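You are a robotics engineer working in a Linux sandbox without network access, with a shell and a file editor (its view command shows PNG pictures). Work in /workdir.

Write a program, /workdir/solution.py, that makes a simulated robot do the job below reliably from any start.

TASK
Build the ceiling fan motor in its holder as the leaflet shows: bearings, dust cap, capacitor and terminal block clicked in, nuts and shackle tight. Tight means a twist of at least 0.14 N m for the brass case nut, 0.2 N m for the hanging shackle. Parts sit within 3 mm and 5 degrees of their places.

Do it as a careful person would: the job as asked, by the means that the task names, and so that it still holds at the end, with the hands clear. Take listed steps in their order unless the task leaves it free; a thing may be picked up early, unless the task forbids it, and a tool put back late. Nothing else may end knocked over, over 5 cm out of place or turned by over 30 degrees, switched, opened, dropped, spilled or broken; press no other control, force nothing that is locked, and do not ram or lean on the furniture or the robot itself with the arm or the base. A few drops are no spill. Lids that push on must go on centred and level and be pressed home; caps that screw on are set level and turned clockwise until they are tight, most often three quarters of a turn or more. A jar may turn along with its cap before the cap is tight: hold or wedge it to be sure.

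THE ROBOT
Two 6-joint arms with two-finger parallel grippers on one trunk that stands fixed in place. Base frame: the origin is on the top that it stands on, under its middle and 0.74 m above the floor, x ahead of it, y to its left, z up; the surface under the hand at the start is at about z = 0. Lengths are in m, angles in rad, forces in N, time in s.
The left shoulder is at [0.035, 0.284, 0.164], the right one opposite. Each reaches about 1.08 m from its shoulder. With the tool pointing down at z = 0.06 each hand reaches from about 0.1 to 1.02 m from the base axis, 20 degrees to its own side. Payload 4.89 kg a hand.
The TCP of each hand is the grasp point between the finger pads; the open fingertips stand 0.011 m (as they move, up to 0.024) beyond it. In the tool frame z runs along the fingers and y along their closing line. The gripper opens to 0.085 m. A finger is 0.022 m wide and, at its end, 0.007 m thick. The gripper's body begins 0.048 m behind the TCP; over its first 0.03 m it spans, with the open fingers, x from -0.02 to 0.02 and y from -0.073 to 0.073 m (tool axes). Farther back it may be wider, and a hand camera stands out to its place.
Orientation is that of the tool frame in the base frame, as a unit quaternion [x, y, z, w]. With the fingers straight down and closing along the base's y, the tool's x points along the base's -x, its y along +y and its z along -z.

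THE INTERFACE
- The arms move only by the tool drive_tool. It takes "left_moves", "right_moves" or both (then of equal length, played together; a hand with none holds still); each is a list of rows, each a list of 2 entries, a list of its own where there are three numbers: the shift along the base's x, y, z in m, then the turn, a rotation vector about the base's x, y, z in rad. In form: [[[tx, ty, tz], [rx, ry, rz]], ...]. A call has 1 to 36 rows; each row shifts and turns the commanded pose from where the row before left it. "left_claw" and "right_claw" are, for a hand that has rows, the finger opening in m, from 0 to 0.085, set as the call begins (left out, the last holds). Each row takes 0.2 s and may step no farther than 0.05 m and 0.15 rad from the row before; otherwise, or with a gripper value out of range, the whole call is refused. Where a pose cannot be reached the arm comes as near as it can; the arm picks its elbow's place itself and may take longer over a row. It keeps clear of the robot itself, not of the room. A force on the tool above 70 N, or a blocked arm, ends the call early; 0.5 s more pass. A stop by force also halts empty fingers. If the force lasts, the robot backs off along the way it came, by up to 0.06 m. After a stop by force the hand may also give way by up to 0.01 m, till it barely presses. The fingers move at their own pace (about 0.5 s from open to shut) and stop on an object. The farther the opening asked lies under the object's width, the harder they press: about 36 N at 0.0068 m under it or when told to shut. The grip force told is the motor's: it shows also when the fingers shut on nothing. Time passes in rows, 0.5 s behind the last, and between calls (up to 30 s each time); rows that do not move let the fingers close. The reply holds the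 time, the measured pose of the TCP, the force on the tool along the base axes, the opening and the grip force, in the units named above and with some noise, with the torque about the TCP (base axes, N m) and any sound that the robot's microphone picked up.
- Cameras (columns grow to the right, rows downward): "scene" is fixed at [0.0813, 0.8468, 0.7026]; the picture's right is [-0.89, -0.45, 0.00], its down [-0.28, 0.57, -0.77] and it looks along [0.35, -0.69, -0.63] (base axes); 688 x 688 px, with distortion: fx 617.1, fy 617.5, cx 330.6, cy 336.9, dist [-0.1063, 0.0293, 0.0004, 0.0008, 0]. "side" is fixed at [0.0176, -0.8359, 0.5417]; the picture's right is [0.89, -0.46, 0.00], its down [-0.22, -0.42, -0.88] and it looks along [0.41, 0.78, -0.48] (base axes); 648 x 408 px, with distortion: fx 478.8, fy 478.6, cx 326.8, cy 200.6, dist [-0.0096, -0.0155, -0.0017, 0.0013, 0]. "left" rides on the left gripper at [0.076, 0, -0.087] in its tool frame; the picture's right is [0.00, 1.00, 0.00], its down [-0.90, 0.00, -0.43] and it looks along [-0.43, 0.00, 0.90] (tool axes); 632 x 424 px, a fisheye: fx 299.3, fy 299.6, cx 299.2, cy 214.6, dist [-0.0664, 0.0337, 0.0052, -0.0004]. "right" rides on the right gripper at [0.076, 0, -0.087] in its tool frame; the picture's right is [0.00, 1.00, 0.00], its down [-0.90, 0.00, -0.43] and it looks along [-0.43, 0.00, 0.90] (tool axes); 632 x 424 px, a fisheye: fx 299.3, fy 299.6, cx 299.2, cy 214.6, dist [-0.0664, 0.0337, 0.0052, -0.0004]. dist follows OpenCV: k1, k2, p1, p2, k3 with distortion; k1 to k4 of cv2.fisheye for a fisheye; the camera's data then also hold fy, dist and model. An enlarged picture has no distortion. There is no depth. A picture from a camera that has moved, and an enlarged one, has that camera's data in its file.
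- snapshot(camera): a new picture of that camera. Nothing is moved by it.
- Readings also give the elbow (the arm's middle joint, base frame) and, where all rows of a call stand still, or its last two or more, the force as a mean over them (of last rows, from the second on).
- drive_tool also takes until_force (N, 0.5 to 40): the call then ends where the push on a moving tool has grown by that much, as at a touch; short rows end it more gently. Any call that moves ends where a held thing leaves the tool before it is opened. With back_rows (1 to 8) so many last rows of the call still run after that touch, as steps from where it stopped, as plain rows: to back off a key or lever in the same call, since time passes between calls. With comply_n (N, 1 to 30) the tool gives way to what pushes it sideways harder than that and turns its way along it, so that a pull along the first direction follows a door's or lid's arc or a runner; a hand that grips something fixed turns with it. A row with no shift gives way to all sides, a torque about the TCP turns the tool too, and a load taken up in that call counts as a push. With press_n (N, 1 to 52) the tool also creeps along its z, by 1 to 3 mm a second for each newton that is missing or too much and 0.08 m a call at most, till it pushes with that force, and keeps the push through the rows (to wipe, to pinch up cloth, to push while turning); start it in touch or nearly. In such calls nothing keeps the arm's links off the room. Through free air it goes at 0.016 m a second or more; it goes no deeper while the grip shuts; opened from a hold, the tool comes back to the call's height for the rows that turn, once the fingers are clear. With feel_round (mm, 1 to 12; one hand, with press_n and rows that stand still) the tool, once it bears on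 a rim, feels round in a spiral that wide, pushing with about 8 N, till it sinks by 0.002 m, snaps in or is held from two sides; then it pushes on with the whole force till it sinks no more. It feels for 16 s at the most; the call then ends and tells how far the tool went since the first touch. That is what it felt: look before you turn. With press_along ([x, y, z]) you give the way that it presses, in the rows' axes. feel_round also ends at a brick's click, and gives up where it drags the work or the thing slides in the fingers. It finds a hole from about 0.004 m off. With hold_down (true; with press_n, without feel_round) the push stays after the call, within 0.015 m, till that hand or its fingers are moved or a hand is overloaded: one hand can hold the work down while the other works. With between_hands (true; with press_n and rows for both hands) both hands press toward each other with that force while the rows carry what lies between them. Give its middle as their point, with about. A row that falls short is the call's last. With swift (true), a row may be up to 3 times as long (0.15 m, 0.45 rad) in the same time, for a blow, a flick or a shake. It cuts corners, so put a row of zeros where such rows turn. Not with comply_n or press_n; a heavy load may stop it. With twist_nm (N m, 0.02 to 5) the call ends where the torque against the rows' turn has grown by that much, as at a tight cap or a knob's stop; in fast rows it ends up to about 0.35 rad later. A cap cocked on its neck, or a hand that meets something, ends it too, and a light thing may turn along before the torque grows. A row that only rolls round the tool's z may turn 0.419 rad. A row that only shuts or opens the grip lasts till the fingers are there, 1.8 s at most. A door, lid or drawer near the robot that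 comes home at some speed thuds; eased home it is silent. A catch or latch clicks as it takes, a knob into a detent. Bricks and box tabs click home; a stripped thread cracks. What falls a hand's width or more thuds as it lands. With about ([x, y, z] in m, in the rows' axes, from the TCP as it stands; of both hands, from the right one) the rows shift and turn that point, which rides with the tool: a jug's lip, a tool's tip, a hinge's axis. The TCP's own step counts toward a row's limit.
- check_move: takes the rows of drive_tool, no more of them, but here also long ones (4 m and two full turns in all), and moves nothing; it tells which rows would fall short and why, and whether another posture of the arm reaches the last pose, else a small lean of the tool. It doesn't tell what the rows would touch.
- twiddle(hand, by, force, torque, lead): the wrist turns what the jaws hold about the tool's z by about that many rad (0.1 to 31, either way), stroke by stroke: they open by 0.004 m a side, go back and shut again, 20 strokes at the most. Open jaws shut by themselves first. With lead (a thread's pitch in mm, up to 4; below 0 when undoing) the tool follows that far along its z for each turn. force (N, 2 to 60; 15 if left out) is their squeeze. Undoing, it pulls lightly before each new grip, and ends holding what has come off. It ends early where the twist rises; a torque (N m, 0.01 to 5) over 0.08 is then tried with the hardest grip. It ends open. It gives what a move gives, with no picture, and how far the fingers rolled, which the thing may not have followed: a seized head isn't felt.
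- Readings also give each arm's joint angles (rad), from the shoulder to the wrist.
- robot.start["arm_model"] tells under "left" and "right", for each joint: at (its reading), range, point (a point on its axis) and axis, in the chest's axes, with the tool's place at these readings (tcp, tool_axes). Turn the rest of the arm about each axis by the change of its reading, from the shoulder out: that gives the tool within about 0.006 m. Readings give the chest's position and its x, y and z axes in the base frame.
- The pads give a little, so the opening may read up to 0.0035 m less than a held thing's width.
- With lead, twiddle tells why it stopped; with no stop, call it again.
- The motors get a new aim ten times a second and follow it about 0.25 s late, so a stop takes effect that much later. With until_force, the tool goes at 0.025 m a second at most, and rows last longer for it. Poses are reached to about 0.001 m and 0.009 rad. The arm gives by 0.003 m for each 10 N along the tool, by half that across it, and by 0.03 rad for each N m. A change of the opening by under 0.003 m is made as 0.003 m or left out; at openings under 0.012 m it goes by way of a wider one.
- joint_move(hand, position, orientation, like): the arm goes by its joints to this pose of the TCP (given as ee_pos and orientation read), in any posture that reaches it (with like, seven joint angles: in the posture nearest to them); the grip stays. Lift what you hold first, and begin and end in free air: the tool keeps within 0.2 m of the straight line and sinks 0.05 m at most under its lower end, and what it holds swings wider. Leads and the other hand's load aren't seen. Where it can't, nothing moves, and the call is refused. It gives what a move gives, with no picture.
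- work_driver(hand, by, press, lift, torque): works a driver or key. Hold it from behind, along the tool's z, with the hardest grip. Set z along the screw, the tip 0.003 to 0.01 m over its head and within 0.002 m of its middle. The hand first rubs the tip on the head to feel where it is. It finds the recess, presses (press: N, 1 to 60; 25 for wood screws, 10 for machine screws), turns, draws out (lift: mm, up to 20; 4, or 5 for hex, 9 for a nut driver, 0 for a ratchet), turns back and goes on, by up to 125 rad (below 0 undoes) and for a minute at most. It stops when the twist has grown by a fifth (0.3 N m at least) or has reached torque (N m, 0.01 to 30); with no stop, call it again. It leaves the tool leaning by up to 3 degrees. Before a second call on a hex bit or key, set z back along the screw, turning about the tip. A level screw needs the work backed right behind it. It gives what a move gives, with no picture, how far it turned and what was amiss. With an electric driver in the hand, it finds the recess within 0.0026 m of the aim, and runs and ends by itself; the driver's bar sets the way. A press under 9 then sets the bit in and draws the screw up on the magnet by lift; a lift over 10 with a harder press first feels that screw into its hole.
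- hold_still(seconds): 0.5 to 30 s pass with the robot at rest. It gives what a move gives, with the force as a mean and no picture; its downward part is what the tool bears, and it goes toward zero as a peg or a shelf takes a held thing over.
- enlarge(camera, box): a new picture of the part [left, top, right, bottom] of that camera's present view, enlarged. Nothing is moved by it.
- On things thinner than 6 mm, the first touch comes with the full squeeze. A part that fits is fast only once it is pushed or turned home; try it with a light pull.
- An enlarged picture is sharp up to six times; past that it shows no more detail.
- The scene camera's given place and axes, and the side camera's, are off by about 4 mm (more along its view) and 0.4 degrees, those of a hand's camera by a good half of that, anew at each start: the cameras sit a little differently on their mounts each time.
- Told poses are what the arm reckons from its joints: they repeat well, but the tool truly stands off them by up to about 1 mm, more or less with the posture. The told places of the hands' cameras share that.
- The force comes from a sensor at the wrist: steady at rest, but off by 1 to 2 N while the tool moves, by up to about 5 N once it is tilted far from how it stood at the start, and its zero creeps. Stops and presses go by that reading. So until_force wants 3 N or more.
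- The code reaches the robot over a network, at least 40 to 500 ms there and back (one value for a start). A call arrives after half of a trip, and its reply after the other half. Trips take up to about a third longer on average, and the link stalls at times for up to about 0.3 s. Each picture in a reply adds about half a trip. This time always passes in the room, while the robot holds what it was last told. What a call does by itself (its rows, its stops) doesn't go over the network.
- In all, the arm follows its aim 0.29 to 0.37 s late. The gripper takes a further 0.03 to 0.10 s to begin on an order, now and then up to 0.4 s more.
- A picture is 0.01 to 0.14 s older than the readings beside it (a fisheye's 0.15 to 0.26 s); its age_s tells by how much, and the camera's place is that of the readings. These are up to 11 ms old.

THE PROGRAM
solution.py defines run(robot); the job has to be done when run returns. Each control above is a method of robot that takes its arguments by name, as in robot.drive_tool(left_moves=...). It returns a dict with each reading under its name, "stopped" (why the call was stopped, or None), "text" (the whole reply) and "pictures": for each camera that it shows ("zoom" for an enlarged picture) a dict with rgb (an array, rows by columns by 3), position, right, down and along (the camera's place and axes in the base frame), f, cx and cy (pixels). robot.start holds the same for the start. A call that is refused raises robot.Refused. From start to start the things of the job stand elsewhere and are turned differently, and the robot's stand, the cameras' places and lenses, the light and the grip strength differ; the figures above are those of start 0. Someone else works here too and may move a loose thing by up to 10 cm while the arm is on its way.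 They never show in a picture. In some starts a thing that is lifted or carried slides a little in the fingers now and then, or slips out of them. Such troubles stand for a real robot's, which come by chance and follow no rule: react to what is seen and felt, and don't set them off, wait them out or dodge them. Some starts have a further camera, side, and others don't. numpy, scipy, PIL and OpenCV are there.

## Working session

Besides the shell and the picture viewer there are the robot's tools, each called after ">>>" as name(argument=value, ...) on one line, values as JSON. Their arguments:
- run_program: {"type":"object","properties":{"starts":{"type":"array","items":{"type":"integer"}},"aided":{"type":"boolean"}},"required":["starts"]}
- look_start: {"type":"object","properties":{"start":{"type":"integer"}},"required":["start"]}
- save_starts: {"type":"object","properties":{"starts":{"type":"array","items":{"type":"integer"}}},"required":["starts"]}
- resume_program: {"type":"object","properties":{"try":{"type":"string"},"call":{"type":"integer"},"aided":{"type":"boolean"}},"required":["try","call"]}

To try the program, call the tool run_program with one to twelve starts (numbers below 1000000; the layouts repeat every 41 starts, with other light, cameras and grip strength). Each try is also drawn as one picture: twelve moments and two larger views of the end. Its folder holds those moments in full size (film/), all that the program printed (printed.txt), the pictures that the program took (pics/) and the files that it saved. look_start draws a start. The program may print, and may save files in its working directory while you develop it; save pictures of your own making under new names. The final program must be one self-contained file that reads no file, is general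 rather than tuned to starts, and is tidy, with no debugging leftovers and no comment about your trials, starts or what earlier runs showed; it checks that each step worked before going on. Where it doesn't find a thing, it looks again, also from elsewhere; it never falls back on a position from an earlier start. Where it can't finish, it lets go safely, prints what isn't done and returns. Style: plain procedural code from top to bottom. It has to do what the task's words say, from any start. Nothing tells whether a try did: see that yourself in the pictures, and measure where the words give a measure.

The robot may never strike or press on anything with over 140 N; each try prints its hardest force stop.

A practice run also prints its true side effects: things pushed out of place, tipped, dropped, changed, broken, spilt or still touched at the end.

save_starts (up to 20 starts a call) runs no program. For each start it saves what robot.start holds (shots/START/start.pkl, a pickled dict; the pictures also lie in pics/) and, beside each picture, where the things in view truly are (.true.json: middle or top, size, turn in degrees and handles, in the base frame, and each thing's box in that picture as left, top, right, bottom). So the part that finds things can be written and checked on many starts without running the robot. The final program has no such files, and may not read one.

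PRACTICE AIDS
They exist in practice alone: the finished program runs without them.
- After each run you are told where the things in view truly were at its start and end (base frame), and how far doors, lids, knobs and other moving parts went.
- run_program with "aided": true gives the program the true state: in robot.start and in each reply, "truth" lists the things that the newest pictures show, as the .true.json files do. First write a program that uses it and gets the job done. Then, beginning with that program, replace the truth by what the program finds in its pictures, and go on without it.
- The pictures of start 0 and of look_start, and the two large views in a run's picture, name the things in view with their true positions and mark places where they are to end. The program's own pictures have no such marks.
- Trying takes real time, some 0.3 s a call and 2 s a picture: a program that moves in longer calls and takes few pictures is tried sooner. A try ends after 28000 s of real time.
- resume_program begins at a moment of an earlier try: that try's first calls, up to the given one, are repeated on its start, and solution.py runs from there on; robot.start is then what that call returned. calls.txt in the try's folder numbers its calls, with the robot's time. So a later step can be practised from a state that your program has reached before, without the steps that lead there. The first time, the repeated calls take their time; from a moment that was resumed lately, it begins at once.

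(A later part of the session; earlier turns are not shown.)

```bash
cd /workdir && wc -l src/*.py dev/common.py dev/e8.py dev/hooks.py && cat build.sh
```

```text
  187 src/10_arm.py
  141 src/20_shapes.py
  213 src/30_sight.py
  202 src/35_find.py
  277 src/40_move.py
  254 src/50_look.py
  189 src/60_grip.py
   90 src/70_handle.py
   47 dev/common.py
   24 dev/e8.py
   32 dev/hooks.py
 1656 total
#!/bin/bash
# build.sh            -> final solution.py ; build.sh dev/x.py -> dev build with hooks and that file appended
cd /workdir
if [ -z "$1" ]; then cat src/*.py > solution.py; else cat src/*.py dev/hooks.py "$@" > solution.py; fi
python3 -m py_compile solution.py && wc -l solution.py
```

```bash
cd /workdir && cat src/10_arm.py src/20_shapes.py
```

```text
import cv2
import numpy as np
from scipy.ndimage import maximum_filter
from scipy.spatial import cKDTree
from scipy.spatial.transform import Rotation

MM = 0.001
UP = np.array([0., 0., 1.])
HANDS = ('right', 'left')
OTHER = {'left': 'right', 'right': 'left'}
MIRROR = {'left': np.array([1., -1., 1.]), 'right': np.ones(3)}
SHOULDER = np.array([0.06, -0.42, 0.164])
JOINT_LOW = np.array([-2.9, -1.6, 0.2, -1.1, 0.45, -2.95])
JOINT_HIGH = np.array([2.9, 1.9, 2.8, 4.7, 2.7, 2.95])
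CAMERA_AT = np.array([0.076, 0., -0.087])
STILL = [[0, 0, 0], [0, 0, 0]]

W = {}


class Trouble(Exception):
    """A step did not work."""


class Missing(Trouble):
    """A part is not where it was thought to be."""


class Lost(Exception):
    """The job cannot be finished."""


# ---------------------------------------------------------------- geometry

def rot(v):
    return cv2.Rodrigues(np.asarray(v, float))[0]


def rotvec(R):
    return Rotation.from_matrix(R).as_rotvec()


def norm(v):
    return np.linalg.norm(v, axis=-1)


def unit(v):
    v = np.asarray(v, float)
    return v / (norm(v)[..., None] + 1e-12)


def cross(a, b):
    return np.array([a[1] * b[2] - a[2] * b[1], a[2] * b[0] - a[0] * b[2], a[0] * b[1] - a[1] * b[0]])


def level(angle):
    return np.array([np.cos(angle), np.sin(angle), 0.])


def frame(p=(0, 0, 0), R=None):
    T = np.eye(4)
    T[:3, 3] = p
    if R is not None:
        T[:3, :3] = R
    return T


def inverse(T):
    return frame(-T[:3, :3].T @ T[:3, 3], T[:3, :3].T)


def moved(T, points):
    return points @ T[:3, :3].T + T[:3, 3]


def shifted(T, d):
    return frame(T[:3, 3] + d, T[:3, :3])


def turned(T, v, about=None):
    about = T[:3, 3] if about is None else about
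    return frame(about + rot(v) @ (T[:3, 3] - about), rot(v) @ T[:3, :3])


def swing(a, b):
    """The shortest turn that takes direction a to direction b, as a rotation vector."""
    n = cross(a, b)
    return (unit(n) if norm(n) > 1e-9 else np.array([1., 0, 0])) * np.arctan2(norm(n), a @ b)


def heading(v):
    return np.arctan2(v[1], v[0])


def tilt_of(T):
    return np.arccos(np.clip(T[2, 2], -1, 1))


def downward(yaw, lean=0.):
    """Tool axes with the fingers down, leaning towards yaw. At a positive lean the camera is on the upper side."""
    return rot([0, 0, yaw]) @ rot([0, np.pi - lean, 0]) @ rot([0, 0, np.pi])


# ---------------------------------------------------------------- the arms' shape

def joints_for(hand, T):
    """The joint angles for a pose of the tool; None if it is out of reach."""
    m = MIRROR[hand]
    z, x = T[:3, 2] * m, T[:3, 0] * m
    w = T[:3, 3] * m - 0.242 * z - SHOULDER
    r = np.hypot(w[0], w[1])
    if r < 0.15:
        return None
    q1 = heading(w) - np.arcsin(0.134 / r)
    ahead, side = level(q1), level(q1 + np.pi / 2)
    u = unit(cross(z, side))
    a, b = (w - 0.1 * u) @ ahead, (w - 0.1 * u)[2]
    c = (a * a + b * b - 0.425 ** 2 - 0.392 ** 2) / (2 * 0.425 * 0.392)
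    if abs(c) > 1:
        return None
    q3 = np.arccos(c)
    q2 = np.arctan2(a, b) - np.arctan2(0.392 * np.sin(q3), 0.425 + 0.392 * c)
    q = np.array([q1, q2, q3, q2 + q3 + np.arctan2(u[2], u @ ahead), np.arccos(z @ side),
                  np.arctan2(x @ cross(u, z), -x @ u)])
    return q if np.all(q > JOINT_LOW) and np.all(q < JOINT_HIGH) else None


def arm_at(hand, q):
    """The tool's frame, and balls (x, y, z, radius) that fill the arm: 28 for its links, then 12 for its wrist."""
    ahead, side = level(q[0]), level(q[0] + np.pi / 2)
    elbow = SHOULDER + 0.425 * (ahead * np.sin(q[1]) + UP * np.cos(q[1]))
    wrist = elbow + 0.392 * (ahead * np.sin(q[1] + q[2]) + UP * np.cos(q[1] + q[2]))
    u = ahead * np.cos(q[3] - q[1] - q[2]) + UP * np.sin(q[3] - q[1] - q[2])
    z = side * np.cos(q[4]) + cross(side, u) * np.sin(q[4])
    x = cross(u, z) * np.sin(q[5]) - u * np.cos(q[5])
    w = wrist + 0.134 * side + 0.1 * u
    links = [(SHOULDER - 0.14 * UP, SHOULDER + 0.01 * UP, 0.072, 4),
             (SHOULDER + 0.06 * side, SHOULDER + 0.16 * side, 0.066, 4),
             (0.9 * SHOULDER + 0.1 * elbow + 0.138 * side, elbow + 0.138 * side, 0.058, 9),
             (elbow + 0.01 * side, elbow + 0.16 * side, 0.064, 3),
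             (0.9 * elbow + 0.1 * wrist, 0.15 * elbow + 0.85 * wrist, 0.046, 8),
             (wrist - 0.02 * side, wrist + 0.09 * side, 0.047, 4),
             (w - 0.125 * u, w - 0.04 * u, 0.047, 3),
             (w - 0.025 * z, w + 0.09 * z, 0.045, 5)]
    m = MIRROR[hand]
    balls = np.vstack([np.c_[np.linspace(a, b, n) * m, np.full(n, r)] for a, b, r, n in links])
    return frame((w + 0.242 * z) * m, np.c_[x * m, cross(z * m, x * m), z * m]), balls


def finger_reach(width):
    """How far the fingertips stand beyond the TCP at this opening."""
    return 0.0243 - 0.05715 + np.sqrt(0.05715 ** 2 - ((width - 0.012) / 2) ** 2)


def hand_boxes(width, shut=None):
    """Low and high corners of boxes that fill the hand while it shuts from width to shut. The pads come first."""
    shut = width if shut is None else shut
    tip, root = finger_reach(shut) / MM, finger_reach(width) / MM - 37.5
    a, b = shut / 2 / MM, width / 2 / MM
    finger = [(-11, a, root, 11, b + 7, tip), (-8, a + 7, root, 8, b + 14, tip - 6),
              (-14, a + 1, root - 22, 14, b + 36, root + 4)]
    boxes = [box for x0, y0, z0, x1, y1, z1 in finger
             for box in ((x0, y0, z0, x1, y1, z1), (x0, -y1, z0, x1, -y0, z1))]
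    span = 67 + b / 5
    boxes += [(-21, -span, -100, 21, span, -46), (-21, a - 8, -50, 21, b + 20, root - 8),
              (-21, -b - 20, -50, 21, 8 - a, root - 8), (-40, -32, -160, 40, 32, -98), (-26, -41, -160, 26, 41, -98),
              (-58, -22, -122, -30, 22, -80), (62, -17, -116, 101, 17, -79), (38, -8, -128, 75, 8, -100)]
    return np.array(boxes).reshape(-1, 2, 3) * MM


def box_gaps(boxes, points):
    """Distance of every point from every box."""
    middle, half = np.float32([boxes.mean(1), (boxes[:, 1] - boxes[:, 0]) / 2])[..., None]
    squares = 0
    for i, along in enumerate(np.ascontiguousarray(points.T, np.float32)):
        squares = squares + np.maximum(abs(along - middle[:, i]) - half[:, i], 0) ** 2
    return np.sqrt(squares)


def ball_gap(a, b):
    return (norm(a[:, None, :3] - b[:, :3]) - a[:, None, 3] - b[:, 3]).min()


def own_gap(T, balls, boxes):
    """How near the hand and wrist come to their own arm."""
    hand = box_gaps(boxes, moved(inverse(T), balls[:28, :3])) - balls[:28, 3]
    return min(hand.min(), ball_gap(balls[32:], balls[:17]))


# ---------------------------------------------------------------- the parts' shapes (in mm, z up as they are fitted)

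def lathe(*profile, at=(0, 0, 0), turn=(0, 0, 0), sides=32, stretch=(1, 1)):
    """A turned body. The profile runs outwards, up and inwards: (radius, height[, paint from here on])."""
    paint = []
    for point in profile:
        paint.append(point[2] if len(point) > 2 else paint[-1])
    rz = np.array([point[:2] for point in profile], float)
    a = (np.arange(sides) + 0.5) * 2 * np.pi / sides
    ring = np.c_[np.cos(a), np.sin(a)] * stretch * (1 + (np.pi / sides) ** 2 / 3 if sides > 6 else 1)
    grid = np.dstack([rz[:, None, :1] * ring, np.repeat(rz[:, 1:], sides, 1)])
    return (grid @ rot(turn).T + at) * MM, paint


def brick(x0, x1, y0, y1, z0, z1, paint):
    return lathe((0, z0, paint), (2 ** 0.5, z0), (2 ** 0.5, z1), (0, z1), sides=4,
                 at=((x0 + x1) / 2, (y0 + y1) / 2, 0), stretch=((x1 - x0) / 2, (y1 - y0) / 2))


def rod(r, z0, z1, paint, sides=16, **place):
    return lathe((0, z0, paint), (r, z0), (r, z1), (0, z1), sides=sides, **place)


def shape(pieces, step):
    """Faces of the pieces, and samples of their edges and of their skin, about step mm apart."""
    faces, edges, skin = [], [], []
    for grid, paint in pieces:
        quads = np.stack([grid, np.roll(grid, -1, 1), np.roll(grid, (-1, -1), (0, 1)), np.roll(grid, -1, 0)], 2)
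        normals = np.cross(quads[:, :, 2] - quads[:, :, 0], quads[:, :, 3] - quads[:, :, 1])
        real, normals, sides = norm(normals)[:, 0] > 1e-10, unit(normals), grid.shape[1]
        for i in np.flatnonzero(real):
            faces.append(quads[i])
            a, b, c, d = quads[i].transpose(1, 0, 2)
            crease = normals[i, 0] @ normals[i - 1, 0] < 0.93 or paint[i] != paint[i - 1]
            for p, q, beside, sharp in ((a, b, normals[i - 1], crease), (a, d, np.roll(normals[i], 1, 0), sides <= 6)):
                length = norm(q - p).max()
                if length > 1e-5 and np.abs(beside - normals[i]).max() + (q is b) * sharp > 1e-6:
                    count = int(length / step / MM) + 1
                    for s in (np.arange(count) + 0.5) / count:
                        edges.append(np.c_[p + s * (q - p), unit(q - p), normals[i], beside,
                                           np.full(sides, sharp), norm(q - p) / count])
            rows = int(norm(d - a).max() / step / MM) + 1
            for t in (np.arange(rows) + 0.5) / rows:
                p, q = a + t * (d - a), b + t * (c - b)
                count = int(norm(q - p).max() / step / MM) + 1
                for s in (np.arange(count) + 0.5) / count:
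                    skin.append(np.c_[p + s * (q - p), normals[i], norm(q - p) * norm(d - a) / count / rows,
                                      np.full(sides, list(PAINTS).index(paint[i]))])
    edges, skin = np.vstack(edges), np.vstack(skin)
    cloud = np.vstack([edges[edges[:, 12] > 0, :3], skin[:, :3]])
    cloud = cloud[np.unique(np.round(cloud / step / MM), axis=0, return_index=True)[1]]
    low, high = cloud.min(0), cloud.max(0)
    return dict(faces=np.vstack(faces), edges=edges, skin=skin, cloud=cloud, middle=(low + high) / 2,
                height=high[2], size=norm(cloud - (low + high) / 2).max(),
                paint=list(PAINTS)[np.argmax(np.bincount(skin[:, 7].astype(int), skin[:, 6] * (skin[:, 7] > 0)))])


# Each paint's ranges of log brightness, log red/green and log green/blue, against those of the bench top.
PAINTS = {'any': None,
          'brass': ((-1.6, 1.2), (-0.3, 0.25), (0.22, 2.0)),
          'yellow': ((-0.2, 1.0), (-0.25, 0.1), (0.2, 1.2)),
          'copper': ((-1.0, 0.6), (0.18, 0.8), (-0.1, 0.5)),
          'coil': ((-1.5, 0.6), (0.2, 1.0), (0.1, 1.5)),
          'red': ((-0.6, 0.8), (0.12, 1.0), (-0.6, -0.02)),
          'blue': ((-0.7, 0.7), (-1.0, -0.3), (-1.3, -0.55)),
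          'navy': ((-1.3, 0.1), (-0.6, -0.17), (-0.9, -0.33)),
          'black': ((-3.5, -0.65), (-0.5, 0.03), (-0.6, -0.03)),
          'white': ((-0.05, 1.3), (-0.45, -0.06), (-0.5, -0.05)),
          'steel': ((-0.4, 1.2), (-0.45, -0.09), (-0.55, -0.1)),
          'iron': ((-1.5, 0.2), (-0.45, -0.09), (-0.55, -0.1)),
          'grey': ((-3.5, 1.2), (-0.45, -0.07), (-0.55, -0.08)),
          'metal': ((-0.75, 1.2), (-0.45, -0.05), (-0.55, -0.07)),
          'wood': ((-1.0, 0.6), (-0.09, 0.1), (-0.11, 0.17))}

STUD_RADIUS = 73
STUDS = [level(a)[:2] * STUD_RADIUS for a in np.radians([0, 120, 240])]
FLANGE, STUD_TOP = 44, 63
WASHER_PITCH = 46


def bearing(bore, seal, outer, height, paint):
    return [lathe((bore + 0.7, 0, 'steel'), (seal[0], 0, paint), (seal[1], 0, 'steel'), (outer - 0.4, 0, 'any'),
                  (outer, 0.4), (outer, height - 0.4), (outer - 0.4, height, 'steel'), (seal[1], height, paint),
                  (seal[0], height, 'steel'), (bore + 0.7, height, 'any'), (bore, height - 0.7), (bore, 0.7))]


def build_shapes():
    across = (np.pi / 2, 0, 0)
    case = [lathe((0, 12, 'any'), (50, 12), (62, 41), (80, 41), (80, 43), (79, FLANGE, 'iron'), (66, FLANGE, 'metal'),
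                  (61.5, FLANGE, 'any'), (60.3, 42.8), (60.3, 34), (53.3, 34, 'iron'), (38, 16), (20.8, 16, 'any'), (20.8, 27),
                  (17.3, 27), (16.1, 25.9), (16.1, 21), (10.8, 21), (10.8, 16), (0, 16), sides=64)]
    case += [lathe((0, FLANGE, 'any'), (2.5, FLANGE), (2.5, STUD_TOP - 1.5), (1.5, STUD_TOP), (0, STUD_TOP), at=(x, y, 0),
                   sides=16) for x, y in STUDS]
    upper_shaft = [(4.9, 154.2), (4.1, 155), (0, 155)]
    pocket = [brick(-34.1, -32.1, -17.3, 17.3, 3, 7.8, 'navy'), brick(-15.9, -13.9, -17.3, 17.3, 3, 7.8, 'navy'),
              brick(-32.1, -15.9, -17.3, -15.3, 3, 7.8, 'navy'), brick(-32.1, -15.9, 15.3, 17.3, 3, 7.8, 'navy')]
    pieces = {
        'case': (case, 4),
        'holder': ([brick(-92, 92, -92, 92, 0, 10, 'any'),
                    lathe((66, 10, 'any'), (86, 10), (86, 39), (66, 39), sides=48)], 4),
        'tray': ([brick(-65, 65, -75, 75, 0, 12, 'any'), brick(0, 8, -66, 66, 12, 20, 'any')]
                 + [rod(r, 12, 22, 'any', at=(x, y, 0)) for x, y, r in
                    ((-37, -22, 2.3), (-37, 14, 2.3), (-37, 50, 2.3), (45, -38, 4.5), (45, 14, 4.5), (45, 52, 6.5))], 4),
        'stand': ([lathe((11, 0, 'any'), (46, 0), (46, 19, 'wood'), (11, 19, 'any'), sides=48)], 4),
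        'red bearing': (bearing(6.05, (8.15, 13.75), 16, 10, 'red'), 2.5),
        'blue bearing': (bearing(7.5, (9.9, 15), 17.5, 11, 'blue'), 2.5),
        'rotor ring': ([lathe((51, 0, 'any'), (57.3, 0), (57.3, 2.9), (59.9, 2.9), (59.9, 16.9), (57.3, 16.9, 'yellow'),
                              (57.3, 20), (51, 20, 'any'), (51, 16.9), (48.8, 16.9), (48.8, 2.9), (51, 2.9), sides=64)], 4),
        'stator': ([lathe((0, 0, 'any'), (5.9, 0), (5.9, 10), (10.5, 10), (10.5, 37.8), (7.4, 37.8), (7.4, 71.9), (4.9, 71.9),
                          *upper_shaft),
                    lathe((10.5, 14.7, 'any'), (48.5, 14.7), (48.5, 26.8), (44, 26.8, 'coil'), (38, 31), (26, 31),
                          (19, 26.8, 'any'), (10.5, 26.8), sides=48)], 3),
        'shaft': ([lathe((0, 100, 'any'), (4.9, 100), *upper_shaft)], 2),
        'spacer': ([lathe((8.3, 0, 'brass'), (10.7, 0), (10.7, 14), (8.3, 14), (7.65, 13.3), (7.65, 0.7))], 2.5),
        'cover': ([lathe((61, 0, 'any'), (63.5, 0), (63.5, 2, 'copper'), (80, 2), (80, 4.5), (63.9, 4.5), (63.9, 13),
                         (61.6, 16.5), (42, 22.5), (22, 25, 'any'), (22, 36.3), (21.4, 37), (18.7, 37), (17.7, 35.8),
                         (17.7, 30), (12, 30), (12, 23), sides=64)]
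                  + [rod(3.2, 4.5, 4.55, 'any', at=(x, y, 0)) for x, y in STUDS], 4),
        'washer': ([lathe((3, 0, 'steel'), (8, 0, 'any'), (8, 2, 'steel'), (3, 2, 'any'))], 2),
        'nut': ([lathe((0, 14, 'any'), (3, 14), (3, 0, 'brass'), (5.5, 0), (5.5, 16), (9.9, 16), (9.9, 28), (0, 28))], 2),
        'dust cap': ([lathe((22.3, 0, 'any'), (25, 0), (25, 11), (23.9, 12, 'steel'), (8.25, 12, 'any'), (8.25, 10),
                            (22.3, 10))], 3),
        'carrier plate': ([lathe((5.2, 0, 'navy'), (40, 0), (40, 3), (9.4, 3), (9.4, 27.8), (5.2, 27.8, 'any'), sides=48),
                           lathe((12.7, 3, 'navy'), (14.7, 3), (14.7, 10), (12.7, 10), at=(25, 0, 0))] + pocket, 3),
        'terminal block': ([brick(-7.7, 7.7, -15, 15, 0, 11.5, 'white')]
                           + [brick(-7.7, 7.7, y - 3.6, y + 3.6, 11.5, 17, 'white') for y in (-10.2, 0, 10.2)]
                           + [rod(2.3, 17, 17.1, 'any', 8, at=(x, y, 0)) for x in (-4, 4) for y in (-10, 0, 10)], 2),
        'capacitor': ([lathe((0, 0, 'white'), (11.8, 0), (12.6, 0.8), (12.6, 38), (11.5, 38, 'red'), (0, 38)),
                       rod(2.5, 38, 42, 'any', 8)], 2.5),
        'sleeve': ([lathe((5.8, 0, 'black'), (9.4, 0), (9.4, 27), (5.8, 27), (5.15, 26.3), (5.15, 0.7))], 2.5),
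        'canopy': ([lathe((41, 0, 'copper'), (43, 0), (43, 42), (36.7, 53.2), (14.6, 56), (14.6, 67.2), (13.8, 68),
                          (4.9, 68, 'any'), (4.9, 54), (41, 42), sides=48)], 4),
        'shackle': ([lathe((0, 14, 'any'), (5, 14), (5, 0, 'metal'), (12.5, 0), (12.5, 17), (0, 17)),
                     brick(-12, 12, -13.2, 13.2, 17, 21, 'metal'), brick(-12, 12, -13.2, -11.2, 21, 53.5, 'metal'),
                     brick(-12, 12, 11.2, 13.2, 21, 53.5, 'metal'),
                     rod(4.2, -16.2, 16.2, 'any', 8, at=(0, 0, 41.6), turn=across),
                     lathe((0, -11, 'black'), (13.3, -11), (13.3, -7), (9, -2), (9, 2), (13.3, 7), (13.3, 11), (0, 11),
                           at=(0, 0, 41.6), turn=across, sides=24)], 2.5)}
    return {kind: shape(*made) for kind, made in pieces.items()}
```

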